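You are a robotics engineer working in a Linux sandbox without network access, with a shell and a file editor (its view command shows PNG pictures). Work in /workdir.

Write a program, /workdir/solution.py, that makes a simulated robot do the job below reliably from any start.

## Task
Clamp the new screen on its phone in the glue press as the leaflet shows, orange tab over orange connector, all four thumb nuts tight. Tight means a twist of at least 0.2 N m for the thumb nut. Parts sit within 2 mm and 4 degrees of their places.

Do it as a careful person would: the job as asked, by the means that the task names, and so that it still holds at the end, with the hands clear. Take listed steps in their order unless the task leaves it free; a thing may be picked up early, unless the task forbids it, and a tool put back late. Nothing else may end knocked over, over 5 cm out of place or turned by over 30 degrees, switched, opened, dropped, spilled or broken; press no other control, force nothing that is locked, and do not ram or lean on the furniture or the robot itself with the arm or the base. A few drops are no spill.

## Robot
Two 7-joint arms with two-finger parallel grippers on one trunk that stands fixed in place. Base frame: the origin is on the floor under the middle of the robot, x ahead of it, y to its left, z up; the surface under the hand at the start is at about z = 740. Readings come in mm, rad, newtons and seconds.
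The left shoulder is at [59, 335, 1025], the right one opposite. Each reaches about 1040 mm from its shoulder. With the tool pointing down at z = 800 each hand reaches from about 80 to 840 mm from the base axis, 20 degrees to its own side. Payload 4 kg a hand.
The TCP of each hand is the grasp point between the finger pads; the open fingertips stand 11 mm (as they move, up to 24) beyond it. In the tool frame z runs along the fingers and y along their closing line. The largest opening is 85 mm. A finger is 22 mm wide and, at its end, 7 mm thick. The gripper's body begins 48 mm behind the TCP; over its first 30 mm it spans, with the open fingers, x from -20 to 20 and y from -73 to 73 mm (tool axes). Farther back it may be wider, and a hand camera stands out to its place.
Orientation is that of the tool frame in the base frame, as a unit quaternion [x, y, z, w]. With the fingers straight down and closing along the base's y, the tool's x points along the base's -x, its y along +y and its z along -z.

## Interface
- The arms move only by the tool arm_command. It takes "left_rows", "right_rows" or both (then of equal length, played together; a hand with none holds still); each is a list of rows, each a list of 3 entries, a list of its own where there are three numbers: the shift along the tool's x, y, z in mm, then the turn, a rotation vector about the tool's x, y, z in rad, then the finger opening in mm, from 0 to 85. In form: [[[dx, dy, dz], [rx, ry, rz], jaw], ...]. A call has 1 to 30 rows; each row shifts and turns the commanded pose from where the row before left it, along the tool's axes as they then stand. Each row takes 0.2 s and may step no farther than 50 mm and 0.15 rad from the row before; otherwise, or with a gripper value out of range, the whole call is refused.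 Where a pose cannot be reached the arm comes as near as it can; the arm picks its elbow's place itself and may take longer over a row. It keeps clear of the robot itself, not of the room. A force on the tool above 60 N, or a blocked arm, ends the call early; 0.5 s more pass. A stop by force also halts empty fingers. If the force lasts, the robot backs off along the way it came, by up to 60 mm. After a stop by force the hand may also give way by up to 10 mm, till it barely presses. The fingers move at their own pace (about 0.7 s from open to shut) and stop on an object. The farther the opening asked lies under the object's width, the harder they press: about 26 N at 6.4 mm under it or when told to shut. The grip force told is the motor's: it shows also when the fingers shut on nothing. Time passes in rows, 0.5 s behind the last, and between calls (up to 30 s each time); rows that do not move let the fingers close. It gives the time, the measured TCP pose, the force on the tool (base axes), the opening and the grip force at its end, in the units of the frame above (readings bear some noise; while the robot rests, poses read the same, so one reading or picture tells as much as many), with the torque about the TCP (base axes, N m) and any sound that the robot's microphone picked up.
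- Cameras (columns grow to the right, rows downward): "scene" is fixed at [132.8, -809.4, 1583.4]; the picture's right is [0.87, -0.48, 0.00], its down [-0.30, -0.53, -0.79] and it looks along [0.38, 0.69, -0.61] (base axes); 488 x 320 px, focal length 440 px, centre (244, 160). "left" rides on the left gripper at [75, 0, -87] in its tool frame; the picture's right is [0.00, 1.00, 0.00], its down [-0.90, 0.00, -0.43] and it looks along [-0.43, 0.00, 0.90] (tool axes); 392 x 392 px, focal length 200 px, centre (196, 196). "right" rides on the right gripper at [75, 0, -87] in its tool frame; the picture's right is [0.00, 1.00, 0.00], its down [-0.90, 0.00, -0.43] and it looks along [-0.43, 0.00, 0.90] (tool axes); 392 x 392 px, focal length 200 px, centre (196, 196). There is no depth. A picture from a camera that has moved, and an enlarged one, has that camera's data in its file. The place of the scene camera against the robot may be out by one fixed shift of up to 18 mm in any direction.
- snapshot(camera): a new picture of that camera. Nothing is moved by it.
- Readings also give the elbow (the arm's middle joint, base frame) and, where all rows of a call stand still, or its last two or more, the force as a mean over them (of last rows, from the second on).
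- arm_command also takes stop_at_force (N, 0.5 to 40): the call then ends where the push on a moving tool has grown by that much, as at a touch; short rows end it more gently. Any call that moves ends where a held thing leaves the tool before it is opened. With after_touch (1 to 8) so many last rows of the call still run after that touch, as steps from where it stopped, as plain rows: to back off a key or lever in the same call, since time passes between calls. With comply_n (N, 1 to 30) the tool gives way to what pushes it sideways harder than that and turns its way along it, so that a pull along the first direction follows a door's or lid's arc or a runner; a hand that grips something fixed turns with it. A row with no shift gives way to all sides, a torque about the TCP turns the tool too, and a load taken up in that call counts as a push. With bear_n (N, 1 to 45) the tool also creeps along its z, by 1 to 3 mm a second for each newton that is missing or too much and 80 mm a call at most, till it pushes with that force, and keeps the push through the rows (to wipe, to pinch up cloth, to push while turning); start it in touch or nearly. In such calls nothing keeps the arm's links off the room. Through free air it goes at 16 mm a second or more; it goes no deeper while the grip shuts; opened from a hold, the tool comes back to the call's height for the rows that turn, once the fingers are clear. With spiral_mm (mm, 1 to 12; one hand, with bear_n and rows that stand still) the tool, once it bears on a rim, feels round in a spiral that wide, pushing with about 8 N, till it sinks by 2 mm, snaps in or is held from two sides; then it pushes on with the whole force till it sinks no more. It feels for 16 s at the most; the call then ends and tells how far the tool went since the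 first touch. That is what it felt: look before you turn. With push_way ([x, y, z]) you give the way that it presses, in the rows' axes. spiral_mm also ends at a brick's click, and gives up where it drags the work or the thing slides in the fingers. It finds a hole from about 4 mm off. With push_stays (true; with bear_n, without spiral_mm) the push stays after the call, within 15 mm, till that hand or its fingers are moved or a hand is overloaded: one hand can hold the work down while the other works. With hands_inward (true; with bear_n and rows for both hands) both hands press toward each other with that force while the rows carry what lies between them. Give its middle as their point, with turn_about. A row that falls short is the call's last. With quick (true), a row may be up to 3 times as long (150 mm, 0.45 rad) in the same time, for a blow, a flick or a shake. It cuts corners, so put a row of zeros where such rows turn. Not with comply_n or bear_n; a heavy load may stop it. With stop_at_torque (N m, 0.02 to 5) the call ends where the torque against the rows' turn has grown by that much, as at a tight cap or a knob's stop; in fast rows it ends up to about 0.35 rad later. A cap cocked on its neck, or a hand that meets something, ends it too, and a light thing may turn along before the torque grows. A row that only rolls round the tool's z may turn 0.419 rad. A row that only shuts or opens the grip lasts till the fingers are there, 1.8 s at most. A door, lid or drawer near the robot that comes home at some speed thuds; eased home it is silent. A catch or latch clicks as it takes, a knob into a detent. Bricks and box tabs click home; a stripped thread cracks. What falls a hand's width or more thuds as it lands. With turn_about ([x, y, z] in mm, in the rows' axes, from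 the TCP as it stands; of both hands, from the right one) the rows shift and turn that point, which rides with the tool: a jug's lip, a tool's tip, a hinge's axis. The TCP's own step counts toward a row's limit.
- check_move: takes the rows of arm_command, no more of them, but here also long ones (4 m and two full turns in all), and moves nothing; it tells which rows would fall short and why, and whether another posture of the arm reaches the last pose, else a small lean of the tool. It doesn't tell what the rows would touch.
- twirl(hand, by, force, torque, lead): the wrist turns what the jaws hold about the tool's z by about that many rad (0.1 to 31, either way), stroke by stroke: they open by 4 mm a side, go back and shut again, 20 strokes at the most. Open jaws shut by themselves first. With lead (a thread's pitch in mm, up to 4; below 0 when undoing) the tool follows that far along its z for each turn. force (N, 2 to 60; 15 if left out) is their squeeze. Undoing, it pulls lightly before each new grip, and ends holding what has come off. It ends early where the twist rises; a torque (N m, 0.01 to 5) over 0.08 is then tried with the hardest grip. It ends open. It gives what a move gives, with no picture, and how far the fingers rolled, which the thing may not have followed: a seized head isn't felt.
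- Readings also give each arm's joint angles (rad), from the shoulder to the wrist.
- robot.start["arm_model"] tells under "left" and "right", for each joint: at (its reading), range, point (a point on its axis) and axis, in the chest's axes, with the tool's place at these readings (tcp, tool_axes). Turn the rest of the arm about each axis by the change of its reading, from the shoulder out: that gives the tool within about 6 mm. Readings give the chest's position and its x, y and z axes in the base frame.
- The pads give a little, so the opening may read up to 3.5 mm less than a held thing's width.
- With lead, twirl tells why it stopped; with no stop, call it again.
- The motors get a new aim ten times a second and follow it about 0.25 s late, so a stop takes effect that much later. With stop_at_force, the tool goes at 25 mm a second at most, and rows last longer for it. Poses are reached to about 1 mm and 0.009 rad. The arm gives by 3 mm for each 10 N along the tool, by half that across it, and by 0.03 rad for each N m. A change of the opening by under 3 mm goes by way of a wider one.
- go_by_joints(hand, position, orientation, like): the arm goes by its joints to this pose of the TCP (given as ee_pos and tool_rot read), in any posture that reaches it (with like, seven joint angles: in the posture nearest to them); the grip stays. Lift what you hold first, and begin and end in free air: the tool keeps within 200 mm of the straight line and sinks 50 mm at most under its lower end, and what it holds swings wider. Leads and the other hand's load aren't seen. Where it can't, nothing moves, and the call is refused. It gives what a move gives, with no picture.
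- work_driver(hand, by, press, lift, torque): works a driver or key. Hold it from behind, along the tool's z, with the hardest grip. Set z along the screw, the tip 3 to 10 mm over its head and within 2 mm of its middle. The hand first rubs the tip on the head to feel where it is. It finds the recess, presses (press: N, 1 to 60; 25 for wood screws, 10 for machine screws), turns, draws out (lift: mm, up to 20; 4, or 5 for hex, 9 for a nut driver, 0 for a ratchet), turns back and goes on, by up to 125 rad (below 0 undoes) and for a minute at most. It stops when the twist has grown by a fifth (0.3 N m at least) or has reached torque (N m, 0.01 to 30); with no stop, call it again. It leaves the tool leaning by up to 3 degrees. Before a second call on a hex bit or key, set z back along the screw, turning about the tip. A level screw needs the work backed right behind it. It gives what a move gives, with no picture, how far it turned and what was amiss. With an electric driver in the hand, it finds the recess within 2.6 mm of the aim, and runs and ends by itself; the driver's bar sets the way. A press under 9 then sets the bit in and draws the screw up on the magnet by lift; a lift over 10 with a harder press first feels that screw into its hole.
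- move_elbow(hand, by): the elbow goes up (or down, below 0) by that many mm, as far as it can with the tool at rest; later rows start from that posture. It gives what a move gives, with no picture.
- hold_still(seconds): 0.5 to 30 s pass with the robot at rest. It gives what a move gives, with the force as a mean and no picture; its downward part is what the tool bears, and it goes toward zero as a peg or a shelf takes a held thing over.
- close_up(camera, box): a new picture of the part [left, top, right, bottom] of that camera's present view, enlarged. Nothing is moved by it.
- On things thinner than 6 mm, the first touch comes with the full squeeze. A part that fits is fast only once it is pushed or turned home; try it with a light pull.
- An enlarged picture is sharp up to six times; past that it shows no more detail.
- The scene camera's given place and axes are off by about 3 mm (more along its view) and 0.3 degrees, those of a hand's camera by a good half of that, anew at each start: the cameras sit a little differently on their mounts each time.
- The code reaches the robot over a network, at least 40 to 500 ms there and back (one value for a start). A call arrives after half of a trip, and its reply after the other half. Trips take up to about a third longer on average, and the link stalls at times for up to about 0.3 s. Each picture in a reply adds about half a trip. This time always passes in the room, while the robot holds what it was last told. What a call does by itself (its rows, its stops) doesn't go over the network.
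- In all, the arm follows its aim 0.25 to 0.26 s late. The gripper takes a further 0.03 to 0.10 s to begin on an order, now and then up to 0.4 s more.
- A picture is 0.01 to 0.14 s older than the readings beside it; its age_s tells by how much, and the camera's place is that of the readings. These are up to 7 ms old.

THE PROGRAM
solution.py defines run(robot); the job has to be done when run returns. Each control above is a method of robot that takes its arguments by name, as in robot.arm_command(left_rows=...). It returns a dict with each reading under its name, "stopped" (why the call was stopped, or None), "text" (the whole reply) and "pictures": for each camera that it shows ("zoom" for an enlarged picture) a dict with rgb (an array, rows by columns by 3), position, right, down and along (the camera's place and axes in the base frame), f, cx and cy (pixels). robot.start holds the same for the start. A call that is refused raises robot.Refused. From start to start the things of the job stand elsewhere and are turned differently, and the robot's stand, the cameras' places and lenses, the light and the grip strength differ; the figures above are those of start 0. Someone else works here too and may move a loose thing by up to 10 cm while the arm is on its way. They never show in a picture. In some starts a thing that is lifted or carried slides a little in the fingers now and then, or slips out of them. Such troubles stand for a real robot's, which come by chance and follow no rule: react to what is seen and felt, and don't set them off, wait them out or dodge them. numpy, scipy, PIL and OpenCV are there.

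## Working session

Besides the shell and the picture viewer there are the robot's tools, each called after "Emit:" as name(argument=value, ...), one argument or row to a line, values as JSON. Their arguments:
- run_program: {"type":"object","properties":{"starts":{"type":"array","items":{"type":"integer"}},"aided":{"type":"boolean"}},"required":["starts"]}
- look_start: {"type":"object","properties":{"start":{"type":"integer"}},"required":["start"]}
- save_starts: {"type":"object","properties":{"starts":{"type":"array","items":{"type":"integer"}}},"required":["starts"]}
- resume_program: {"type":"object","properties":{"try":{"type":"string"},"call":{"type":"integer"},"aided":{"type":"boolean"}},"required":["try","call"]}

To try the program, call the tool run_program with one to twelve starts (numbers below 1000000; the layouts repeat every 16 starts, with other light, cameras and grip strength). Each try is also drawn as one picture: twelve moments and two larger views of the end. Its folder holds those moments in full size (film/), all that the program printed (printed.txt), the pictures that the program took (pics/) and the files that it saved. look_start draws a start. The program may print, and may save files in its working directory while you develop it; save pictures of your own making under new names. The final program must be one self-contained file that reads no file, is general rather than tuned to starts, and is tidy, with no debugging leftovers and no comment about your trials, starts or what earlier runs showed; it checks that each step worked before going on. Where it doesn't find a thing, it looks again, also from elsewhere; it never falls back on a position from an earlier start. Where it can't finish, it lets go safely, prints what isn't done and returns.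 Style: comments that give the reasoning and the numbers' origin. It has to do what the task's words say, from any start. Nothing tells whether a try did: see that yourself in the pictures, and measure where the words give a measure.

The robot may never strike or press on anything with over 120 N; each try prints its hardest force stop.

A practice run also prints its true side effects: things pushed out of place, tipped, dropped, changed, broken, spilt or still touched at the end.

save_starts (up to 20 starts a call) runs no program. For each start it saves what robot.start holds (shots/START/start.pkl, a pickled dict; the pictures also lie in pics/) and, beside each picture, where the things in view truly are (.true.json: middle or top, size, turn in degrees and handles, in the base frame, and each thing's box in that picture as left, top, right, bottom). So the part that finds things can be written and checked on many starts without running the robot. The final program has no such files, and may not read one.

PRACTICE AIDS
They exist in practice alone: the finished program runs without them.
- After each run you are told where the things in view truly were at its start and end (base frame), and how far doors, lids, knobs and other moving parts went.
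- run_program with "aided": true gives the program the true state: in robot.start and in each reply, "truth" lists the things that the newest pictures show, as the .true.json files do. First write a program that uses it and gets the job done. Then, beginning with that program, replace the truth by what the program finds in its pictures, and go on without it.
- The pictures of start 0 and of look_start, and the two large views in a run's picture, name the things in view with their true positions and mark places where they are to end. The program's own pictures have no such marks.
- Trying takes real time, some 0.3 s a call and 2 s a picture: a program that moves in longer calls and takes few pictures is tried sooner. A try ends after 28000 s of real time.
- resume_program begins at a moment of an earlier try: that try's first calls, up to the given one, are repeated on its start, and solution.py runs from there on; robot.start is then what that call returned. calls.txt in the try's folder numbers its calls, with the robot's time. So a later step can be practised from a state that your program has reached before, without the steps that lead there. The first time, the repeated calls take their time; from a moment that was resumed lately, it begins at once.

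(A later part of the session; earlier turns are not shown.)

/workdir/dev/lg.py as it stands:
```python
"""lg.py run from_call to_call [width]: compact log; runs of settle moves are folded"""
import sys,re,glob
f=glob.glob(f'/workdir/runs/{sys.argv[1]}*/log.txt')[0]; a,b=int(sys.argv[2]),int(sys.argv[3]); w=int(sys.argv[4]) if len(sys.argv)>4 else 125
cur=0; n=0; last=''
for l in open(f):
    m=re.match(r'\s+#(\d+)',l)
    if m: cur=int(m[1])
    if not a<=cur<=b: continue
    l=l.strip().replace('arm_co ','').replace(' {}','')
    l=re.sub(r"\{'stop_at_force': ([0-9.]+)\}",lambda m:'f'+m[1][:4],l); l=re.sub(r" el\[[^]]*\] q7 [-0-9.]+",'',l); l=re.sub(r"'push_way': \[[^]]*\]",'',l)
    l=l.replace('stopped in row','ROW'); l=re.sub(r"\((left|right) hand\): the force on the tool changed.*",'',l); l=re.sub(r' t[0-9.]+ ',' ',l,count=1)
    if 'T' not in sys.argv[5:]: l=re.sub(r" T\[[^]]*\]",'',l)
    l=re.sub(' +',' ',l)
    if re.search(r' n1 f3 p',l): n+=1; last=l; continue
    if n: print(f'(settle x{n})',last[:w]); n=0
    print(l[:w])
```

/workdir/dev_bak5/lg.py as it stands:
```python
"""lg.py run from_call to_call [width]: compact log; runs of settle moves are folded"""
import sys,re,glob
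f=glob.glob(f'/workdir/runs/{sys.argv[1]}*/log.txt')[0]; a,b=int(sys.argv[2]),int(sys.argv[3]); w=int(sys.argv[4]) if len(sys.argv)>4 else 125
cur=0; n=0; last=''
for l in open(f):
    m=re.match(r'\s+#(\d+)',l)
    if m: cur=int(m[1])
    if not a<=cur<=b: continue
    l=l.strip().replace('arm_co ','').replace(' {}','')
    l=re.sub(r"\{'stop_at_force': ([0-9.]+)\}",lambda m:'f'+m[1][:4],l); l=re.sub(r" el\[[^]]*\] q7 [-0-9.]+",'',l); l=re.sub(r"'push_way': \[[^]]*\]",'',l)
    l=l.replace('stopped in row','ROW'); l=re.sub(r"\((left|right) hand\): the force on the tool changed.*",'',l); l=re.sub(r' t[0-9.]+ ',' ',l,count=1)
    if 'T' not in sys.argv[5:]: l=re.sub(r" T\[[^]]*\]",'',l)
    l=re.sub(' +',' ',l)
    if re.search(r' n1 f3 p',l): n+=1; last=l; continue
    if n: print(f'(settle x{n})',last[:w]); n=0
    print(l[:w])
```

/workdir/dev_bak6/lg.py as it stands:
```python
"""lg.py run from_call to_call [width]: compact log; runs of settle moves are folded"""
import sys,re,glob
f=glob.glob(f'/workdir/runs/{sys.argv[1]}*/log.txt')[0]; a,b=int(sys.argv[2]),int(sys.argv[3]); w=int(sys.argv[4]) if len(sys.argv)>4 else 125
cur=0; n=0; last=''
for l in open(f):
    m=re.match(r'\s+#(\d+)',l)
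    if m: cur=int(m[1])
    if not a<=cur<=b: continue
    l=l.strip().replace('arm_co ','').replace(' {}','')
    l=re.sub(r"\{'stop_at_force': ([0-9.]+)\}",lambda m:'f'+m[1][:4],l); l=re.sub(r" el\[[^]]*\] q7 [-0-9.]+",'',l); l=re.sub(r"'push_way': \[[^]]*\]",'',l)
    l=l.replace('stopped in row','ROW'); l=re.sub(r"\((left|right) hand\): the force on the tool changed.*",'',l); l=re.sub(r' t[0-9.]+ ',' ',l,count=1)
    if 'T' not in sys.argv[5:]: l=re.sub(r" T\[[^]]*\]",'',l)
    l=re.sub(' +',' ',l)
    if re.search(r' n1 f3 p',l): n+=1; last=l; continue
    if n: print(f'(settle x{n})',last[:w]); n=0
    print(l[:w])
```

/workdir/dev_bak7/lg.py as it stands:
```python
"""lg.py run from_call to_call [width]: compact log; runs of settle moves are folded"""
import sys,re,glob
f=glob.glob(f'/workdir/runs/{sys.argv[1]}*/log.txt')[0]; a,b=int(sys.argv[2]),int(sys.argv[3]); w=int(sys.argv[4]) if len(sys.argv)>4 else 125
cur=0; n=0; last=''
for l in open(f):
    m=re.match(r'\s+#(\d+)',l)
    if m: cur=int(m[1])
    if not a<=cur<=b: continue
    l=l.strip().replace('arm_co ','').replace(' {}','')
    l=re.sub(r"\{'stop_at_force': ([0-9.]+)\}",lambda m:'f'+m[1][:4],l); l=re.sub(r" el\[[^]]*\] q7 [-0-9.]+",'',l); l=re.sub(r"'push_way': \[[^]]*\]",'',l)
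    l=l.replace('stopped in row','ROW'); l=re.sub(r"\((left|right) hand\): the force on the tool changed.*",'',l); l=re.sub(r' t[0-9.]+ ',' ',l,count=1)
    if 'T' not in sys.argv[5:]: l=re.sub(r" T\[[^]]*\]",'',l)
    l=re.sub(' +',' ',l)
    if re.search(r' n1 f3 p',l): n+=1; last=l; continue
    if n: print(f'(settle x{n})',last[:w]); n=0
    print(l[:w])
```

```bash
cd /workdir; cat dev/p5_job.py
```

```text
# ------------------------------------------------------------------------------------------------
# The job
# ------------------------------------------------------------------------------------------------

FIRM, LIGHT = 9.0, 3.5  # the opening asked lies this far under a part's width: 26 N and about 10 N
# Torques in N m. The task asks for 0.2; a mean of three readings is good to about 0.03. The fingers
# slip over a nut's corners at 0.35 to 0.55, depending on their strength.
SNUG, ENOUGH, TIGHT = 0.12, 0.25, 0.29
# Where to try next, along and across the press, when a part doesn't go in.
RETRIES = [(0, 0), (0, 0), *np.multiply(QUADRANTS, 0.35), (0.7, 0), (-0.7, 0), (0, 0.7), (0, -0.7)]


def in_place(pose, goal):
    """Stricter than the task's 2 mm and 4 degrees, as pictures err by some tenths of a mm."""
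    off = change_between(goal, pose)
    return np.hypot(*off[:2]) < 1.7 and abs(off[2]) < 1.5 and np.linalg.norm(off[3:]) < 0.03


class Job:
    def __init__(self, robot):
        self.robot = robot
        self.arms = self.left, self.right = Arm(robot, 'left'), Arm(robot, 'right')
        self.bench = Bench()
        self.active = None  # the arm that is out over the bench
        self.carrying = None  # the plan for the part in its fingers
        self.surveys = 0
        self.left.wall = wall_in([View(self.left.lens, self.left.camera, self.left.width)],
                                 self.bench.table)

    # ---- Getting about -------------------------------------------------------------------------

    def park(self, arm):
        """Up and in, before the arm's own shoulder: clear of the other arm's ground."""
        spot = (390, 370, 1000) if arm is self.left else (350, -480, 1000)
        if apart(arm.pose, pose_of(spot)) > 30:
            roll = np.clip(arm.roll, 1.0, 5.3)
            self.travel(arm, tool_pose(spot, arm.bearing(spot) + roll))

    def use(self, arm):
        if self.active is not arm:
            self.park(self.right if arm is self.left else self.left)
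            self.active = arm

    def travel(self, arm, goal, hang=60.0):
        """Goes to a pose, or straight above it, at a height where all that hangs so far under the
        TCP clears the things on the bench."""
        height = (self.bench.top if self.bench.press else 900) + hang
        if not self.carrying:
            arm.unmirror()
        if arm.pose[2, 3] < height - 3:
            arm.rise(height - arm.pose[2, 3])
        arm.move(raised(goal, max(height - goal[2, 3], 0)))
        if abs(arm.swivel()) > 0.7:  # an elbow that hangs far out would soon be low over the bench
            arm.raise_elbow()

    # ---- Looking the bench over ----------------------------------------------------------------

    def survey(self):
        """Pictures of the whole bench from 390 mm above it. Each new survey is made from other
        places, so that what was hidden or lay in a glare shows."""
        forward, aside = [(0, 0), (45, -60), (-70, 40)][self.surveys % 3]
        self.surveys += 1
        stations = [(self.left, 335), (self.left, 40), (self.right, -255)]
        views = []
        for arm, y in stations[::-1] if self.active is self.right else stations:
            self.use(arm)
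            arm.jaw = 60.0
            self.travel(arm, tool_pose((590 + forward, y + aside, 1040), 1.5 * np.pi))
            # The upper half of the picture is free of fingers and looks nearly straight down.
            views += [arm.close_up((left, 0, left + 220, 220)) for left in (0, 172)]
        self.left.wall = max(self.left.wall, wall_in(views, self.bench.table))
        return views

    def press_views(self, arm, margin):
        """Close-ups of the press and a margin round it, from three sides and at three heights."""
        self.use(arm)
        press, views = self.bench.press, []
        stands = [(1.2, 125, -25), (3.1, 110, 0), (5.0, 140, 25)]
        for roll, height, aside in stands[::-1] if arm.roll > np.pi else stands:
            spot = press.pose[:3, 3] + (height + margin / 2) * UP
            tool = arm.within_reach(tool_pose(spot, arm.bearing(spot) + roll))
            self.travel(arm, nudged(tool, (-45, aside, 0, 0, 0, 0)))
            views.append(arm.look(press.corners(margin)))
        return views

    def touch(self, arm, spot, heading):
        """The height of the surface at a spot, felt with shut fingers that start above it."""
        tool = fingertip_at(arm, spot, heading)
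        if arm.feel(raised(tool, 5)):
            arm.rise(4)
        if not arm.touch_down(20):
            raise Trouble('the press is not where it was seen')
        return arm.lowest()

    def touch_press(self, arm):
        """The height of the press's base: a picture alone can't tell it from a shift of the
        camera along its view."""
        spot = self.bench.press.pose[:3, 3]
        heading = arm.bearing(spot) + arm.roll
        arm.jaw = 0.0
        self.travel(arm, fingertip_at(arm, spot, heading))
        return self.touch(arm, spot, heading)

    def calibrate(self):
        """Finds from the rivets of the press its exact place, and how the cameras sit."""
        press = self.bench.press
        views = self.press_views(self.right, 5) + self.press_views(self.left, 5)
        height = self.touch_press(self.left)
        self.bench.table = height - BASE_HEIGHT
        guess = raised(press.pose, height - press.pose[2, 3])
        sightings = []
        for view in views:
            seen_at, _ = fit(PRESS, [view], guess, (3, 3, 3, 0.005, 0.005, 0.02), 5)
            sightings.append(sight(RIVET_EDGES, view, seen_at, 1.0))

        def misses(changes):
            for arm, change in zip(self.arms, changes[3:].reshape(2, 6)):
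                arm.camera.mount = nudged(NOMINAL_MOUNT, change)
            press.pose = guess @ level_pose(changes[0], changes[1], 0, changes[2])
            return np.concatenate([sighting.misses(press.pose) for sighting in sightings])

        # The cameras are said to be off by some 2 mm and 0.2 degrees.
        spread = np.r_[5, 5, 0.03, np.tile([1.5, 1.5, 1.5, 0.004, 0.004, 0.004], 2)]
        left_over = misses(robust_solve(misses, spread, 0.25, np.zeros(15)))
        if (abs(left_over) < 0.5).sum() < 0.4 * len(views) * len(RIVET_EDGES.points):
            raise Trouble('the rivets of the press are not seen well')

    def get_bearings(self):
        views = self.survey()
        self.bench.find_press(views)
        if not self.bench.press:
            raise Trouble('the press is not found')
        self.calibrate()
        self.bench.find_loose(views)

    def look_again(self):
        """Finds all loose parts anew, and looks closely at the press while its stack is open."""
        bench = self.bench
        bench.loose = []
        bench.find_loose(self.survey())
        if not bench.layer(PLATE):
            views = self.press_views(self.nearest_arm(bench.press.pose), 50)
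            pad = bench.layer(PAD)
            if pad:  # nothing holds it yet, so what has fallen on it may have shifted it
                pose, share = fit(PAD, views, pad.pose, PLACED, 3)
                if share < SEEN or not in_place(pose, self.on_layer(SCREEN, PAD_LEVEL)):
                    bench.placed.remove(pad)
            for kind in (MOULD, PHONE, SCREEN, PAD, PLATE):
                bench.find_on_press(kind, views)

    # ---- Picking up ----------------------------------------------------------------------------

    def pick(self, plan, goal):
        """Grips the plan's part after two looks at it. Returns the plan as it was carried out, or
        None if the first look shows that this hand can't bring it to the goal."""
        arm, part, bench = plan.arm, plan.part, self.bench
        kind = part.kind
        self.use(arm)
        arm.jaw = kind.grip + FINGER_ROOM
        self.travel(arm, part.pose @ plan.hold)
        views = [arm.look(part.corners(15))]
        part.pose, share = bench.locate(kind, views, part.pose, 8)
        if share < SEEN:
            raise Trouble(f'the {kind.name} is no longer where it was')
        plan = best_plan(bench, [arm], part, goal)
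        if plan is None:
            return None
        if np.linalg.norm(change_between(arm.pose, part.pose @ plan.hold)[3:]) > 0.05:
            self.travel(arm, part.pose @ plan.hold)

        if arm.feel(part.pose @ level_pose(z=kind.size[2] + 4) @ plan.hold):
            raise Trouble(f'something is in the way to the {kind.name}')
        views.append(arm.look(part.corners(6)))
        before = part.pose
        part.pose, share = bench.locate(kind, views, before, 2.5)
        if fit(kind, views[-1:], part.pose, (0.3, 0.3, 0.3, 0.003, 0.003, 0.003), 1.5)[1] < SEEN:
            raise Trouble(f'the {kind.name} has been moved')
        grip = part.pose @ plan.hold
        if kind is SCREEN and tilt_of(part.pose) > 0.05:  # there is room for a deeper, safer grip
            grip = raised(grip, -2)
        if arm.feel(grip, step=3, force=4):
            if arm.pose[2, 3] > grip[2, 3] + 2.5:
                raise Trouble(f'a finger has met something beside the {kind.name}')
            grip = raised(grip, arm.pose[2, 3] - grip[2, 3] + 1)
        arm.settle(grip, [(0, 0, 0)], 0.5 if kind is SCREEN else 0.8)
        if kind is SCREEN:  # fingers that shut at full pace ride up over so thin an edge
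            arm.set_jaw(kind.grip + 2)
            arm.set_jaw(kind.grip - LIGHT)
        arm.set_jaw(kind.grip - FIRM)
        self.check_grip(arm, kind)
        plan.hold = inverse(part.pose) @ arm.pose
        self.carrying = plan
        return plan

    @staticmethod
    def check_grip(arm, kind):
        if not arm.grips(kind):
            raise Trouble(f'the {kind.name} is not in the fingers')

    # ---- Putting in place ----------------------------------------------------------------------

    def measure_hold(self, plan):
        """Looks how the part sits in the fingers."""
        arm, kind = plan.arm, plan.part.kind
        self.check_grip(arm, kind)
        view = arm.look(Part(kind, arm.pose @ inverse(plan.hold)).corners(5))
        guess = view.tool @ inverse(plan.hold)
        # The pads fix it across them; it can slide along them and tip about the closing line.
        spread = ((2, 2, 1.5, 0.02, 0.02, 0.03) if kind.round or kind is PLATE else
                  (3, 0.7, 1.5, 0.005, 0.05, 0.01))
        pose, share = fit(kind, [view], guess, spread, 4)
        if share < SEEN:
            raise Trouble(f'the {kind.name} has slipped in the fingers')
        plan.hold = inverse(pose) @ view.tool

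    def height_over_goal(self, plan):
        return (plan.arm.pose @ inverse(plan.hold))[2, 3] - plan.goal[2, 3]

    def line_up(self, plan, height, offset=(0, 0), tolerance=0.5):
        """Brings the held part to a height over its goal."""
        arm, kind = plan.arm, plan.part.kind
        tool = raised(plan.goal @ level_pose(*offset), height) @ plan.hold
        if arm.feel(tool):
            self.check_grip(arm, kind)
        ends = [(0, 0, 0)] if kind.round else [(-50, 0, 0), (50, 0, 0)]
        arm.settle(tool, carry(inverse(plan.hold), ends), tolerance)

    def go_round_studs(self, plan):
        """Carries a layer to an end of the press, from where its way runs between the studs: what
        falls on a stud may come to stand on edge or be flung over."""
        arm, start = plan.arm, plan.part.pose[:3, 3]
        if self.bench.press.beside(start)[0] < 0:
            return
        clear = STUDS[0][0] + plan.part.kind.size[0] / 2 + 8
        along, across, _ = carry(inverse(plan.goal), start)
        if abs(along) > clear:
            spots = [(np.sign(along) * clear, 0)]
        else:  # round the corner on the arm's own side
            end = clear * arm.side * np.sign(plan.goal[1, 0])
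            spots = [(end, across), (end, 0)]
        for spot in spots:
            tool = plan.goal @ level_pose(*spot) @ plan.hold
            if (awkwardness(arm, tool, slack=12) < np.inf
                    and look_up(self.bench.room, carry(tool, HAND_CORNERS)).min() > 0):
                self.travel(arm, tool, hang=plan.hold[2, 3] + 14)

    def bring_over(self, plan, entry):
        """Carries the part to just over the height at which it meets its guides. It is measured
        in the fingers after the way there, and again after the way down."""
        arm, kind = plan.arm, plan.part.kind
        on_studs = kind in (PLATE, BUFFER, NUT) and apart(plan.part.pose, plan.goal) < 2
        if not on_studs:
            self.travel(arm, plan.goal @ plan.hold, hang=plan.hold[2, 3] + 14)
            self.measure_hold(plan)
            if arm.feel(raised(plan.goal, entry + 3) @ plan.hold):
                self.check_grip(arm, kind)
                raise Trouble(f'the {kind.name} has met something on its way down')
        self.measure_hold(plan)

    def lower(self, plan, entry):
        """Lowers the part until it rests at its goal. Where it catches, as on a guide, it is lifted
        just clear and lined up anew."""
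        arm, kind = plan.arm, plan.part.kind
        for offset in RETRIES:
            self.line_up(plan, min(entry + 1.2, self.height_over_goal(plan)), offset)
            if not arm.touch_down(3.7):
                # It is in its guides now, where it may rub a little.
                arm.feel(raised(arm.aim, -self.height_over_goal(plan) - 3), step=1.5, force=6)
            self.check_grip(arm, kind)
            # A buffer has about 0.3 mm of play at the step where its stud's thread begins.
            if kind is BUFFER and entry and not self.is_down(plan):
                arm.bear_down([np.zeros(6)] * 2, spiral_mm=2)
            if self.is_down(plan):
                return
            arm.feel(raised(arm.aim, 2))
            self.measure_hold(plan)
        raise Trouble(f'the {kind.name} does not go into its place')

    def is_down(self, plan):
        """A part that has slid up between the fingers is as low as it gets when they touch."""
        return min(self.height_over_goal(plan), plan.arm.lowest() - plan.goal[2, 3] + 0.8) < 1.5

    def let_go(self, plan):
        arm, kind = plan.arm, plan.part.kind
        plan.part.pose = arm.pose @ inverse(plan.hold)
        arm.set_jaw(kind.grip + FINGER_ROOM - 2)
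        self.carrying = None
        arm.rise(kind.size[2] + 8)

    def lies_right(self, plan):
        """Looks at a part that has been let go."""
        part, kind = plan.part, plan.part.kind
        view = plan.arm.look(Part(kind, plan.goal).corners(6))
        pose, share = fit(kind, [view], plan.goal, PLACED, 3)
        if share < WELL_SEEN:
            raise Trouble(f'the {kind.name} is not seen in its place')
        part.pose = pose
        return in_place(pose, plan.goal)

    def nearest_arm(self, pose):
        return min(self.arms, key=lambda arm: apart(pose, pose_of(arm.shoulder)))

    def push(self, part, stroke):
        """Pushes a part with the shut fingertips, as best_pull or best_tip have planned it. The
< truncated lines 305-402 >
...t the phone."""
        plan = self.take(SCREEN, goal)
        self.go_round_studs(plan)
        self.look_at_phone(plan)
        plan.goal = self.on_layer(PHONE, SCREEN_LEVEL)
        self.bring_over(plan, 14)  # there its edges are still seen apart from the phone's
        plan.arm.feel(raised(plan.goal, 4) @ plan.hold)
        plan.arm.touch_down(8)
        self.check_grip(plan.arm, SCREEN)
        self.line_up(plan, self.height_over_goal(plan) + 0.4, tolerance=0.22)
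        self.let_go(plan)
        return plan.part, plan.goal

    def look_at_phone(self, plan):
        """The phone has some play in the mould, and may have shifted since it was last seen."""
        arm, phone = plan.arm, self.bench.layer(PHONE)
        beside = level_pose(-70 * np.sign(plan.hold[0, 0])) @ plan.hold
        self.travel(arm, plan.goal @ beside, hang=plan.hold[2, 3] + 14)
        view = arm.look(phone.corners())
        view.hide(Part(SCREEN, view.tool @ inverse(plan.hold)).corners(3))
        pose, share = fit(PHONE, [view], phone.pose, AT_REST, 3)
        # This look is from farther off than the first, so it counts only if it differs clearly.
        if share > SEEN and phone.astray(pose) > 0.4:
            phone.pose = pose

    def look_at_screen(self, arm, screen, goal):
        arm.jaw = SCREEN.grip + FINGER_ROOM - 2
        above = arm.within_reach(tool_pose(goal[:3, 3] + 36 * UP, yaw_of(goal) + np.pi))
        if apart(arm.pose, above) > 30:
            self.travel(arm, above)
        arm.move(above)
        view = arm.look(Part(SCREEN, goal).corners(screen.astray(goal) + 6))
        level = level_pose(*screen.pose[:2, 3], goal[2, 3] + 0.5, yaw_of(screen.pose))
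        screen.pose, _ = fit(SCREEN, [view], level, (5, 5, 0.1, 1e-3, 1e-3, 0.06), 8)
        if fit(TAB, [view], screen.pose, (1, 1, 0.1, 1e-3, 1e-3, 0.01), 3)[1] < SEEN:
            raise Trouble('the screen is not seen on the phone')

    def seated(self, arm, goal):
        """Feels at all four corners whether an edge of the screen rides on the phone's rim, which
        is 1.3 mm high. A picture can't tell that."""
        top = raised(goal, SCREEN.size[2])
        arm.set_jaw(0)
        for a, b in QUADRANTS:
            height = self.touch(arm, carry(top, (36 * a, 12 * b, 0)), yaw_of(goal) + np.pi)
            arm.rise(5)
            if height < top[2, 3] - SCREEN.size[2] / 2:  # the connector has passed for the tab
                raise Trouble('the screen is not in the phone')
            if height > top[2, 3] + 0.7:
                return False
        return True

    def coax_screen(self, arm, screen, goal, depth):
        """Pushes the screen's sides in turn to so far inside their places. The shut fingertips
        are held just higher than a seated screen, so they meet only an edge on the rim."""
        arm.set_jaw(0)
        touching = np.add(np.divide(SCREEN.size[:2], 2), (FINGER_HALF_WIDTH, FINGER_THICKNESS))
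        astray = screen.astray(goal)
        along, across, _ = carry(inverse(goal), screen.pose[:3, 3])
        if abs(along) > 8:  # first it is slid lengthwise over the phone
            pushes, depth = [((0, across), (np.sign(along), 0))], -3
            screen.pose = shifted(screen.pose, (3 * np.sign(along) - along) * goal[:3, 0])
        else:  # the long sides are pushed near their middles, as studs stand beside their ends
            pushes = [((x, 0), (0, y)) for y in (1, -1) for x in (20, -20)]
            pushes += [((0, 0), (x, 0)) for x in (1, -1)]
            screen.pose = goal
        for start, outward in pushes:
            spots = [(*(start + outward * (touching + gap)), SCREEN.size[2] + 0.1)
                     for gap in (astray + 2.5, -depth)]
            outside, inside = [fingertip_at(arm, spot, yaw_of(goal) + np.pi)
                               for spot in carry(goal, spots)]
            if not arm.feel(raised(outside, 7)) and not arm.feel(outside, step=2, force=3):
                arm.settle(outside, [(0, 0, 0)], 0.3)
                arm.feel(inside, step=1.5, force=3)
            arm.rise(7)

    def put_pad(self):
        self.put(PAD, self.on_layer(SCREEN, PAD_LEVEL), 0)

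    def put_plate(self):
        """A plate that has fallen on the press is taken off first, to see to the pad under it."""
        plate = self.bench.loose_parts(PLATE)[0]
        if plate.pose[2, 3] > self.bench.press.pose[2, 3]:
            self.set_aside(plate)
            self.look_again()
        if not self.bench.layer(PAD):
            self.put_pad()
        self.put(PLATE, self.bench.on_press(PLATE_LEVEL), STUD_HEIGHT - PLATE_LEVEL)

    def clear_round_press(self, plate):
        """Sets aside the small parts that would be hard to get at once the plate is on."""
        self.tip_over_buffers()
        for part in [part for part in self.bench.loose if part.kind.round]:
            if plate.beside(part.pose[:3, 3])[0] < 45:
                spot = self.bench.free_spot(part.kind)
                now, later = [best_plan(self.bench, self.arms, part, spot, obstacles=more)
                              for more in ([], [plate])]
                if now and (later is None or later.cost > now.cost + 1):
                    self.set_aside(part)

    # ---- The nuts ------------------------------------------------------------------------------

    def start_nut(self, stud):
        """Sets a nut on a stud and turns it until it has taken the thread. Returns the nut."""
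        goal = self.bench.on_press(STUD_HEIGHT, stud)
        plan = self.take(NUT, goal)
        arm = plan.arm
        self.bring_over(plan, 2)
        for offset in RETRIES:
            # The stud's tip centres the nut, so it is lined up while it is still clear of that.
            self.line_up(plan, 3.5, offset)
            arm.touch_down(self.height_over_goal(plan) + 3)
            self.check_grip(arm, NUT)
            turn = arm.turning(goal, min(arm.free_turn(goal), 2.5), 0.1)
            arm.bear_down([np.zeros(6)] * 2 + turn)
            if self.holds_fast(arm):
                break
            arm.rise(5 - self.height_over_goal(plan))
            self.measure_hold(plan)
        else:
            raise Trouble('a thumb nut does not take the thread')
        arm.set_jaw(NUT.grip + FINGER_ROOM)
        self.carrying = None
        plan.part.pose = raised(goal, min(self.height_over_goal(plan), 0))
        self.bench.place(plan.part)
        return plan.part

    def holds_fast(self, arm):
        """A nut that is on the thread stays down under a light pull."""
        height = arm.pose[2, 3]
        arm.feel(raised(arm.aim, 12), step=1, force=7 + max(arm.force[2], 0))
        self.check_grip(arm, NUT)
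        return arm.pose[2, 3] < height + 2.5

    def turning_grip(self, nut):
        """The arm, lean and range of rolls that give the longest strokes about a nut's axis."""
        choices = []
        for arm, lean in product(self.arms, (0, WORKING_LEAN)):
            height = tip_reach(NUT.grip) * np.cos(lean) + FINGER_HALF_WIDTH * np.sin(lean)
            hold = tool_pose((0, 0, height), 0, (0, lean, 0))
            rolls = [roll for roll in np.linspace(LEAST_ROLL + 0.01, MOST_ROLL - 0.01, 53)
                     if awkwardness(arm, rolled(arm, nut.pose, hold, roll) @ hold) < 1]
            if rolls:
                merit = np.ptp(rolls) + 0.05 * (arm is self.active) - 0.1 * lean
                choices.append((merit, arm, hold, max(rolls), np.ptp(rolls)))
        if not choices:
            raise Trouble('a stud is out of reach')
        return max(choices, key=lambda choice: choice[0])[1:]

    def work_nut(self, nut, stroke, longest, total):
        """Turns a nut in strokes of at most the longest angle, until stroke(arm, sweep) says that
        it is done or the total angle is used up. Tells which."""
        arm, hold, first, sweep = self.turning_grip(nut)
        if sweep > longest:
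            first, sweep = first - (sweep - longest) / 2, longest
        self.use(arm)
        arm.jaw = NUT.grip + FINGER_ROOM
        self.travel(arm, rolled(arm, nut.pose, hold, first) @ hold)
        if arm.feel(rolled(arm, nut.pose, hold, first) @ hold):
            raise Trouble('the fingers do not get round a thumb nut')
        lowest = self.bench.on_press(NUT_LEVEL)[2, 3]
        for _ in range(int(total / sweep) + 1):
            if first - arm.roll > 0.1:
                arm.play(arm.turning(nut.pose, arm.roll - first, ROW_ROLL))
            arm.settle(rolled(arm, nut.pose, hold, first) @ hold, [(0, 0, 0)], 0.5)
            done = stroke(arm, sweep)
            sunk = PITCH * (first - arm.roll) / (2 * np.pi)
            nut.pose = raised(nut.pose, max(-sunk, lowest - nut.pose[2, 3]))
            arm.set_jaw(NUT.grip + FINGER_ROOM)
            if done:
                return True
        return False

    def grip_nut(self, arm, nut, opening):
        arm.set_jaw(opening)
        if not arm.grips(NUT):
            self.bench.placed.remove(nut)
            raise Trouble('a thumb nut is no longer on its stud')

    def run_down(self, nut):
        """Spins a nut down until it is snug, and looks whether it has got to its buffer."""
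        def stroke(arm, sweep):
            self.grip_nut(arm, nut, NUT.grip - 6)
            return arm.play(arm.turning(nut.pose, sweep, ROW_ROLL), stop_at_torque=SNUG)

        seat = raised(nut.pose, self.bench.on_press(NUT_LEVEL)[2, 3] - nut.pose[2, 3])
        for _ in range(4):
            # The thread above a buffer is some 7 turns long.
            if not self.work_nut(nut, stroke, 2 * np.pi, total=9 * 2 * np.pi):
                raise Trouble('a thumb nut turns without getting snug')
            self.active.rise(NUT.size[2] + 6)
            view = self.active.look(nut.corners(8))
            pose, share = fit(NUT, [view], nut.pose, (0.3, 0.3, 4, 1e-3, 1e-3, 0), 3)
            if share > SEEN and pose[2, 3] < seat[2, 3] + 2.5:
                nut.pose = seat
                return
        raise Trouble('a thumb nut does not get down to its buffer')

    def tighten(self, nut):
        """Turns a snug nut on in small steps, reading the torque at rest after each. It grows by
        about 0.04 N m a step."""
        def stroke(arm, sweep):
            self.grip_nut(arm, nut, 0)  # the hardest grip
            readings = []
            for row in arm.turning(nut.pose, sweep, 0.07):
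                arm.play([row])
                readings.append(arm.torque[2])
                if len(readings) >= 3:
                    twists.append(np.mean(readings[-3:]))
                    if twists[-1] >= TIGHT and min(readings[-2:]) > ENOUGH:
                        return True
            return False

        twists = [0.0]
        # Weak fingers may slip short of TIGHT; then ENOUGH has to have been read again and again.
        if not self.work_nut(nut, stroke, 1.5, total=4) and sorted(twists)[-6] < ENOUGH:
            self.run_down(nut)
            raise Trouble('a thumb nut is not tight')

    # ---- The whole -----------------------------------------------------------------------------

    def on_layer(self, kind, level):
        """The place for a layer, aimed at the one below it as that was seen to lie."""
        below, press = self.bench.layer(kind).pose, self.bench.press.pose
        turn = np.pi * (below[:2, 0] @ press[:2, 0] < 0)  # the mould may lie either way round
        return level_pose(*below[:2, 3], press[2, 3] + level, yaw_of(below) + turn)

    def steps(self):
        """The leaflet's steps, as (what is done, how)."""
        on_press = self.bench.on_press
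        yield 'look the bench over', self.get_bearings
        yield 'put the mould into the press', lambda: self.put(MOULD, on_press(0), GUIDE_HEIGHT)
        yield 'put the phone into the mould', lambda: self.put(
            PHONE, self.on_layer(MOULD, PHONE_LEVEL), MOULD.size[2] - MOULD_FLOOR)
        yield 'lay the screen on the phone', self.put_screen
        yield 'lay the pad on the screen', self.put_pad
        yield 'make room round the press', lambda: self.clear_round_press(
            Part(PLATE, on_press(PLATE_LEVEL)))
        yield 'put the plate on the studs', self.put_plate
        # The studs farthest from the right arm come first, while there is a choice of parts.
        studs = sorted(STUDS, key=lambda stud: (-stud[1], stud[0]))
        for stud in studs:
            yield 'put the buffers on the studs', lambda stud=stud: self.put(
                BUFFER, on_press(BUFFER_LEVEL, stud), STUD_HEIGHT - BUFFER_LEVEL)
        for stud in studs:
            yield 'set the nuts on the studs', lambda stud=stud: self.nut_on(stud)
        # Crosswise and in rounds, so that the plate presses evenly. The last round makes sure
        # that no nut has been eased by the tightening of the others.
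        for name, action in (('run the nuts down', self.run_down),
                             ('tighten the nuts', self.tighten), ('check the nuts', self.tighten)):
            for stud in STUDS:
                yield name, lambda action=action, stud=stud: action(self.nut_on(stud))

    def nut_on(self, stud):
        """The nut on a stud; if there is none, one is set on first."""
        for part in self.bench.placed:
            if part.kind is NUT and apart(part.pose, self.bench.on_press(0, stud)) < 5:
                return part
        return self.start_nut(stud)

    def free_hand(self):
        """Sets down on the bench what the hand still holds, and opens it."""
        arm, plan, self.carrying = self.active, self.carrying, None
        if plan and arm.width > arm.jaw + 3:
            spot = self.bench.free_spot(plan.part.kind)
            tool = rolled(arm, spot, plan.hold, np.pi) @ plan.hold
            self.travel(arm, tool)
            arm.feel(raised(tool, -5), step=3, force=4)
        if arm:
            arm.set_jaw(arm.width + FINGER_ROOM - 2)

    def attempt(self, name, step):
        """Does a step, looking the bench over anew after each mishap. Tells whether it is done."""
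        for failures in range(10):
            try:
                if failures:
                    self.free_hand()
                    if self.bench.room is not None and (self.bench.loose or self.bench.missing()):
                        self.look_again()
                step()
                return True
            except (Trouble, self.robot.Refused) as trouble:
                print(f'{name}: {trouble}')
        return False

    def withdraw(self):
        self.free_hand()
        for arm in self.arms:
            self.park(arm)


def run(robot):
    job = Job(robot)
    steps = list(job.steps())
    while steps and job.attempt(*steps[0]):
        steps.pop(0)
    try:
        job.withdraw()
    except (Trouble, robot.Refused) as trouble:
        print(f'The hands may not be clear: {trouble}')
    if steps:
        print('Not done: ' + '; '.join(dict.fromkeys(name for name, _ in steps)))
    else:
        print('The screen is clamped on its phone, with all four thumb nuts tight.')
```

```bash
cd /workdir; python3 dev/lg.py 028_start105 225 330 150 | grep -v "v\[[0-9]*, [0-9]*, [0-9]*" | head -120
```

```text
(no output)
```

```bash
cd /workdir; sed -n 300,405p dev/p5_job.py; ls runs/028_start105; wc -l runs/028_start105/log.txt; head -c 1500 runs/028_start105/log.txt; cat dev/hooks.py
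```

```text
    def nearest_arm(self, pose):
        return min(self.arms, key=lambda arm: apart(pose, pose_of(arm.shoulder)))

    def push(self, part, stroke):
        """Pushes a part with the shut fingertips, as best_pull or best_tip have planned it. The
        bench is then looked over, as a pushed part may go its own way."""
        if stroke is None:
            raise Trouble(f'the {part.kind.name} cannot be gripped where it lies')
        arm, first, way = stroke
        self.use(arm)
        arm.jaw = 0.0
        self.travel(arm, first)
        if arm.feel(first):
            raise Trouble(f'there is no room behind the {part.kind.name}')
        arm.feel(shifted(first, way), step=3)
        arm.move(shifted(arm.aim, -3 * way / np.linalg.norm(way)))
        self.look_again()

    def tip_over_buffers(self):
        """Looks closely at all that seems a buffer on its side, and pushes it over if it is one."""
        for _ in range(8):
            buffer = next((part for part in self.bench.loose if part.kind is ON_ITS_SIDE), None)
            if buffer is None:
                return
            arm, spot = self.nearest_arm(buffer.pose), buffer.pose[:3, 3]
            self.use(arm)
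            arm.jaw = 60.0
            # The camera is turned away from the press, so that it sees under the plate's edge.
            dx, dy, _ = self.bench.press.pose[:3, 3] - spot
            roll = np.clip((np.arctan2(dy, dx) - arm.bearing(spot)) % (2 * np.pi), 1.0, 5.3)
            self.travel(arm, arm.allowed(tool_pose(spot, arm.bearing(spot) + roll)))
            views = [arm.look(buffer.corners(20))]
            flat, flat_share = self.bench.locate(BUFFER, views, buffer.pose, 8)
            buffer.pose, share = self.bench.locate(ON_ITS_SIDE, views, buffer.pose, 8)
            if share > max(flat_share, SEEN):
                self.push(buffer, best_tip(self.bench, self.arms, buffer))
            else:
                buffer.kind, buffer.pose = BUFFER, flat

    def set_aside(self, part):
        """Moves a part towards a clear place from which either hand can take it."""
        spot = self.bench.free_spot(part.kind)
        plan = best_plan(self.bench, self.arms, part, spot)
        if plan is None:
            flat = not part.kind.round and part.kind is not PLATE
            arm = self.nearest_arm(part.pose)
            return self.push(part, best_pull(self.bench, arm, part) if flat else None)
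        plan = self.pick(plan, spot)
        if plan:
            self.bring_over(plan, 0)
            self.lower(plan, 0)
            self.let_go(plan)
            self.lies_right(plan)  # here the look only serves to know its new place

    def take(self, kind, goal):
        """Grips the loose part of this kind that is easiest to bring to the goal."""
        if kind is BUFFER:
            self.tip_over_buffers()
        for _ in range(6):
            parts = self.bench.loose_parts(kind)
            in_the_way = [part for part in parts if apart(part.pose, goal) < 20]
            parts = in_the_way or parts
            plans = [best_plan(self.bench, self.arms, part, goal) for part in parts]
            if not any(plans):
                self.set_aside(parts[0])
            elif self.pick(min(filter(None, plans), key=lambda plan: plan.cost), goal):
                return self.carrying
        raise Trouble(f'the {kind.name} cannot be brought to its place')

    def put(self, kind, goal, entry):
        """Puts a part at a goal, where it meets its guides at the height entry above it."""
        for _ in range(3):
            plan = self.take(kind, goal)
            if kind in (MOULD, PHONE, PAD):
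                self.go_round_studs(plan)
            self.bring_over(plan, entry)
            self.lower(plan, entry)
            self.let_go(plan)
            if self.lies_right(plan):
                return self.bench.place(plan.part)
        raise Trouble(f'the {kind.name} does not lie right')

    def put_screen(self):
        """The screen has half a millimetre to spare on each side. If it stays on the phone's rim,
        too little of its edge stands out to grip it again, so it is coaxed in."""
        goal = self.on_layer(PHONE, SCREEN_LEVEL)
        screen = self.bench.loose_parts(SCREEN)[0]
        on_phone = self.bench.layer(PHONE).beside(screen.pose[:3, 3])[0] < 0
        if not on_phone or tilt_of(screen.pose) > 0.15 or screen.pose[:3, 0] @ goal[:3, 0] < 0.9:
            screen, goal = self.lay_screen(goal)
        arm = self.nearest_arm(goal)
        self.use(arm)
        for depth in (0.2, 0.5, 0.8, 1.1, 1.1, 1.1):
            self.look_at_screen(arm, screen, goal)
            if screen.astray(goal) < 4 and self.seated(arm, goal):
                screen.pose = goal
                return self.bench.place(screen)
            self.coax_screen(arm, screen, goal, depth)
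        raise Trouble('the screen does not drop into the phone')

    def lay_screen(self, goal):
        """Lets the screen go over the phone: the fingertips stop on the rim, so it drops the last
        2 mm. Returns it, and the goal as set right by a new look at the phone."""
        plan = self.take(SCREEN, goal)
        self.go_round_studs(plan)
        self.look_at_phone(plan)
calls.txt
film
film.png
log.pkl
log.txt
pics
printed.txt
solution.py
198 runs/028_start105/log.txt
== 0 look the bench over call 0 t 0 real 0 cpu 1
   fit press v[4, 5, 7, 8, 11, 12] [676.55  49.61 752.  ] yaw 90.00 tilt [0. 0.] share 0.44 moved [-0.39 -0.55  0.  ]
    #14 t30.1 move_e r n0 {'hand': 'right', 'by': 28.40566859517971} p[727.3  37.1 898.4] w60.4 g0.2 F[0.9 0.4 0.2] T[ 0.   -0.01 -0.03] el[ 421. -161. 1159.] q7 1.84  
   touched -0.41
   fit press v[15] [675.24  50.23 757.62] yaw -89.90 tilt [ 0.2  -0.12] share 0.65 moved [-0.62 -1.31  6.02]
   fit press v[17] [675.82  49.28 755.53] yaw -89.99 tilt [-0.03  0.05] share 0.60 moved [ 0.33 -0.73  3.94]
   fit press v[22] [676.38  49.7  752.94] yaw -89.98 tilt [-0.04  0.38] share 0.53 moved [-0.1  -0.17  1.34]
   fit parts board v[4, 5, 7, 8, 11, 12] [640.75 260.02 739.6 ] yaw 69.91 tilt [-0.  0.] share 0.64 moved [-2.27  2.33  0.  ]
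   fit screen v[12, 7, 11] [ 486.66 -100.77  739.59] yaw 5.66 tilt [-0. -0.] share 0.16 moved [-0.2   3.21  0.  ]
   fit screen v[12, 7, 11] [ 487.78 -102.02  749.48] yaw 6.49 tilt [ 5.05 -4.87] share 0.30 moved [ 0.73  1.81 -2.81]
   fit screen v[5, 8, 4] [572.82 222.36 745.3 ] yaw -3.88 tilt [-0.  0.] share 0.12 moved [-2.13  0.09  0.  ]
   fit screen v[5, 8, 4] [573.17 223.02 746.68] yaw -5.56 tilt [-11.97  -6.73] share 0.22 moved [-1.82  0.77 -5.61]
   fit screen v[8, 12, 11] [ 574.33 -185.55  739.59] yaw 127.71 tilt [-0. -0.] share 0.18 moved [-1.52  0.08 -0.  ]
   fit screen v[8, 12, 11] [ 572.87 -183.29  753.74] yaw 126.88 tilt [-5.23 -3.31] share 0.17 moved [ 1.16 -0.21  1.45]

# ================= development hooks (never in the final file) =================
import pickle, time as _time, traceback, os, base64
np.set_printoptions(precision=2, suppress=True, linewidth=200)
DEV = dict(calls=0, t=0.0, step='', log=[], t0=_time.time())
import builtins
_LOG = open('log.txt', 'w')
def lg(*a): builtins.print(*a, file=_LOG, flush=True)
def print(*a):
    lg(*a); builtins.print(f"[{DEV['calls']}]", str(a[0])[:95] if len(a) == 1 and not str(a[0]).startswith('Trace') else ' '.join(map(str, a)))
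def _sh(p): return f'{p[:3,3]} yaw {np.degrees(yaw_of(p)):.2f} tilt {np.degrees(p[:2,2])}'
class _Robot:
    def __init__(s, r): s.r = r; s.start = r.start; s.Refused = r.Refused
    def __getattr__(s, n):
        f = getattr(s.r, n)
        def g(**k):
            DEV['calls'] += 1
            rep = f(**k)
            if 'time_s' in rep: DEV['t'] = rep['time_s']
            if n not in ('close_up', 'snapshot'):
                h = k.get('hand') or ('left' if 'left_rows' in k else 'right')
                o = {a: b for a, b in k.items() if not a.endswith('rows')}
                rows = k.get(h + '_rows', [])
                st = rep['stopped']
                if VERBOSE or (st and 'as much as was asked' not in st) or n != 'arm_command':
                    lg(f"    #{DEV['calls']} t{DEV['t']:.1f} {n[:6]} {h[0]} n{len(rows)} {o} p{np.array(rep[h+'_ee_pos'])} w{rep[h+'_grip_width']} g{rep[h+'_grip_force']} F{np.array(rep[h+'_contact_force'])} T{np.array(rep[h+'_wrist_torque'])} el{np.round(rep[h+'_elbow'])} q7 {rep[h+'_joint angles'][6]}", (st or '')[:110], {a: b for a, b in rep.items() if not a.startswith(('left', 'right', 'chest', 'time_s', 'text', 'stopped', 'pictures', 'truth'))} or '')
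            return rep
        return g
_follow = Arm.follow_aim
def follow_aim(self, changes, cut):
    a = self.aim
    for c in changes: a = nudged(a, c)
    if VERBOSE > 1: lg('        err', self.pose[:3, 3] - a[:3, 3], change_between(a, self.pose)[3:] * 1e3)
    _follow(self, changes, cut)
Arm.follow_aim = follow_aim
_close_up = Arm.close_up
def close_up(self, box):
    v = _close_up(self, box); v.n = DEV['calls']; v.hand = self.name
    return v
Arm.close_up = close_up
_fit = fit
def fit(kind, views, guess, spread, reach=7.0):
    pose, share = _fit(kind, views, guess, spread, reach)
    if VERBOSE or share < 0.7: lg(f"   fit {kind.name} v{[v.n for v in views]} {_sh(pose)} share {share:.2f} moved {change_between(guess,pose)[:3]}")
    DEV['log'].append(dict(step=DEV['step'], kind=kind.name, views=[v.n for v in views], guess=guess, spread=spread, reach=reach, pose=pose, share=share))
    for v in views:
        if not getattr(v, 'saved', False):
            v.saved = True
            DEV.setdefault('views', {})[v.n] = dict(rgb=np.round(v.rgb * v.camera.level).astype(np.uint8), level=v.camera.level, focus=v.focus, centre=v.centre, stated=v.stated_tool, hidden=np.packbits(v.hidden), opening=v.opening, hand=v.hand)
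    return pose, share
_best_plan = best_plan
def best_plan(bench, arms, part, goal, start=None, obstacles=()):
    p = _best_plan(bench, arms, part, goal, start, obstacles)
    if (VERBOSE or p is None) and start is None: lg('   plan', part.kind.name, part.pose[:2,3], p and f'{p.arm.name} cost {p.cost:.2f} lean {np.degrees(np.linalg.norm(lean_of(p.hold))):.0f} hold {p.hold[:3,3]} rolls {p.arm.roll_at(part.pose@p.hold):.2f} {p.arm.roll_at(p.goal@p.hold):.2f}')
    return p
_touch = Job.touch
def touch(self, arm, spot, heading):
    h = _touch(self, arm, spot, heading); lg('   touched', round(h - spot[2], 2)); return h
Job.touch = touch
_KINDS = {k.name: k for k in (PRESS, BOARD, ON_ITS_SIDE, *NEEDED)}
def _state(job):
    b = job.bench; pk = lambda p: p and (p.kind.name, p.pose)
    d = {k: v for k, v in vars(job).items() if k not in ('robot', 'arms', 'left', 'right', 'bench', 'active', 'carrying')}
    return dict(job=d, table=b.table, press=pk(b.press), board=pk(b.board), loose=[pk(p) for p in b.loose], placed=[pk(p) for p in b.placed],
                room=None if b.room is None else np.clip(b.room, -100, 100)[::2, ::2].astype(np.int8), bare=None if b.bare is None else np.clip(b.bare, -100, 120)[::2, ::2].astype(np.int8),
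                active=job.active and job.active.name, arms=[dict(jaw=a.jaw, cam=dict(vars(a.camera)), lens={k: (v[:, :1, :1] if k == 'rgb' else v) for k, v in a.lens.items()}) for a in job.arms], calls=DEV['calls'])
def _restore(job, s):
    b = job.bench; up = lambda p: p and Part(_KINDS[p[0]], p[1])
    vars(job).update(s['job']); b.table = s['table']; b.press = up(s['press']); b.board = up(s['board']); b.loose = [up(p) for p in s['loose']]; b.placed = [up(p) for p in s['placed']]
    big = lambda m: None if m is None else np.kron(m, np.ones((2, 2)))
    b.room, b.bare = big(s['room']), big(s['bare'])
    job.active = s['active'] and getattr(job, s['active'])
    for a, d in zip(job.arms, s['arms']): a.jaw = d['jaw']; vars(a.camera).update(d['cam'])
    DEV['calls'] = s['calls']
_steps = Job.steps
STATES = {}
def _dump(job):
    pickle.dump(dict(log=DEV['log'], views=DEV.get('views', {}), states=STATES, cams={a.name: dict(vars(a.camera)) for a in job.arms}), open('log.pkl', 'wb'))
def steps(self):
    DEV['job'] = self
    if RESUME: _restore(self, RESUME[1])
    for i, (name, step) in enumerate(_steps(self)):
        if RESUME and i < RESUME[0]: continue
        if i > UNTIL: return
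        def wrapped_step(i=i, name=name, step=step):
            DEV['step'] = f'{i} {name}'; STATES.setdefault(i, _state(self))
            lg(f"== {i} {name} call {DEV['calls']} t {DEV['t']:.0f} real {_time.time()-DEV['t0']:.0f} cpu {_time.process_time():.0f}")
            try:
                r = step()
            except Trouble as e:
                lg('  TROUBLE', e, 'call', DEV['calls']); raise
            STATES[i + 1] = _state(self)
            if i == 0:
                lg('  table', round(self.bench.table, 2), 'mounts', [change_between(NOMINAL_MOUNT, a.camera.mount) * [1, 1, 1, 1e3, 1e3, 1e3] for a in self.arms], 'wall', self.left.wall)
                for p in self.bench.parts: lg('  ', p.kind.name, _sh(p.pose))
            elif self.bench.placed and i < 15: lg('   ->', self.bench.placed[-1].kind.name, change_between(self.bench.press.pose, self.bench.placed[-1].pose)[:3], _sh(self.bench.placed[-1].pose))
            return r
        yield name, wrapped_step
Job.steps = steps
_run = run
def run(robot):
    if RESUME and 'left' not in robot.start.get('pictures', {}):
        robot.start['pictures'] = {n: dict(d['lens'], rgb=np.zeros((392, 392, 3))) for n, d in zip(('left', 'right'), RESUME[1]['arms'])}
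    try:
        _run(_Robot(robot))
    except Exception:
        print(traceback.format_exc()[-(1500 if 'given up' not in traceback.format_exc() else 22):])
    finally:
        print(f"END call {DEV['calls']} t {DEV['t']:.0f} real {_time.time()-DEV['t0']:.0f}")
        if 'job' in DEV: _dump(DEV['job'])
```

```bash
cd /workdir; awk '/^== 3/,/^== 7/' runs/028_start105/log.txt | cut -c1-260 | head -90
```

```text
== 3 lay the screen on the phone call 109 t 210 real 414 cpu 60
   touched 0.22
   touched 0.42
   touched 0.32
   touched 0.32
   -> screen [-0.32 -0.07 12.8 ] [675.14  50.29 764.39] yaw -90.11 tilt [0. 0.]
== 4 lay the pad on the screen call 174 t 312 real 515 cpu 64
  TROUBLE the pressure pad does not go into its place call 280
lay the pad on the screen: the pressure pad does not go into its place
   fit pressure pad v[297, 291, 296] [ 488.94 -210.76  739.59] yaw 128.74 tilt [-0.  0.] share 0.69 moved [-0.99  1.56 -0.  ]
   fit pressure pad v[297, 291, 296] [ 464.82 -180.78  739.59] yaw 128.63 tilt [0. 0.] share 0.33 moved [ 0.02  1.26 -0.  ]
   fit pressure pad v[297, 291, 296] [ 464.55 -181.14  734.56] yaw 129.27 tilt [-7.15 -5.29] share 0.42 moved [-0.08  1.69 -5.03]
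   fit pressure pad v[297, 291, 296] [ 514.82 -242.89  739.59] yaw 129.14 tilt [-0.  0.] share 0.24 moved [-0.02  1.99 -0.  ]
   fit pressure pad v[297, 291, 296] [ 515.18 -243.07  735.28] yaw 129.26 tilt [-7.08 -5.2 ] share 0.45 moved [-0.38  1.82 -4.32]
   fit pressure pad v[297, 291, 296] [ 488.94 -210.76  739.59] yaw 128.74 tilt [-0.  0.] share 0.69 moved [ 2.71  4.34 -0.  ]
   fit pressure pad v[297, 291, 296] [ 517.41 -243.23  739.59] yaw 130.80 tilt [-0.  0.] share 0.28 moved [-0.14  3.42 -0.  ]
   fit pressure pad v[297, 291, 296] [ 518.25 -243.09  744.12] yaw 129.43 tilt [-10.92  -7.46] share 0.43 moved [-0.55  2.67 -8.18]
   fit pressure pad v[297, 291, 296] [ 465.29 -181.36  739.59] yaw 128.64 tilt [0. 0.] share 0.34 moved [ 0.06  4.59 -0.  ]
   fit pressure pad v[297, 291, 296] [ 466.62 -180.14  743.  ] yaw 129.23 tilt [-10.22  -8.15] share 0.40 moved [ 0.16  2.78 -9.29]
   fit pressure pad v[297, 291, 296] [ 500.75 -211.5   739.59] yaw 129.00 tilt [0. 0.] share 0.00 moved [-0.  0.  0.]
== 4 lay the pad on the screen call 304 t 505 real 758 cpu 79
   -> pressure pad [-0.5  -0.53 16.36] [674.68  50.46 767.96] yaw 89.80 tilt [0.3  0.31]
== 5 make room round the press call 341 t 558 real 819 cpu 81
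   -> pressure pad [-0.5  -0.53 16.36] [674.68  50.46 767.96] yaw 89.80 tilt [0.3  0.31]
== 6 put the plate on the studs call 341 t 558 real 820 cpu 81
   -> press plate [-0.45 -0.03 25.07] [675.18  50.41 776.67] yaw 89.87 tilt [-0.24  0.  ]
== 7 put the buffers on the studs call 371 t 606 real 873 cpu 85
```

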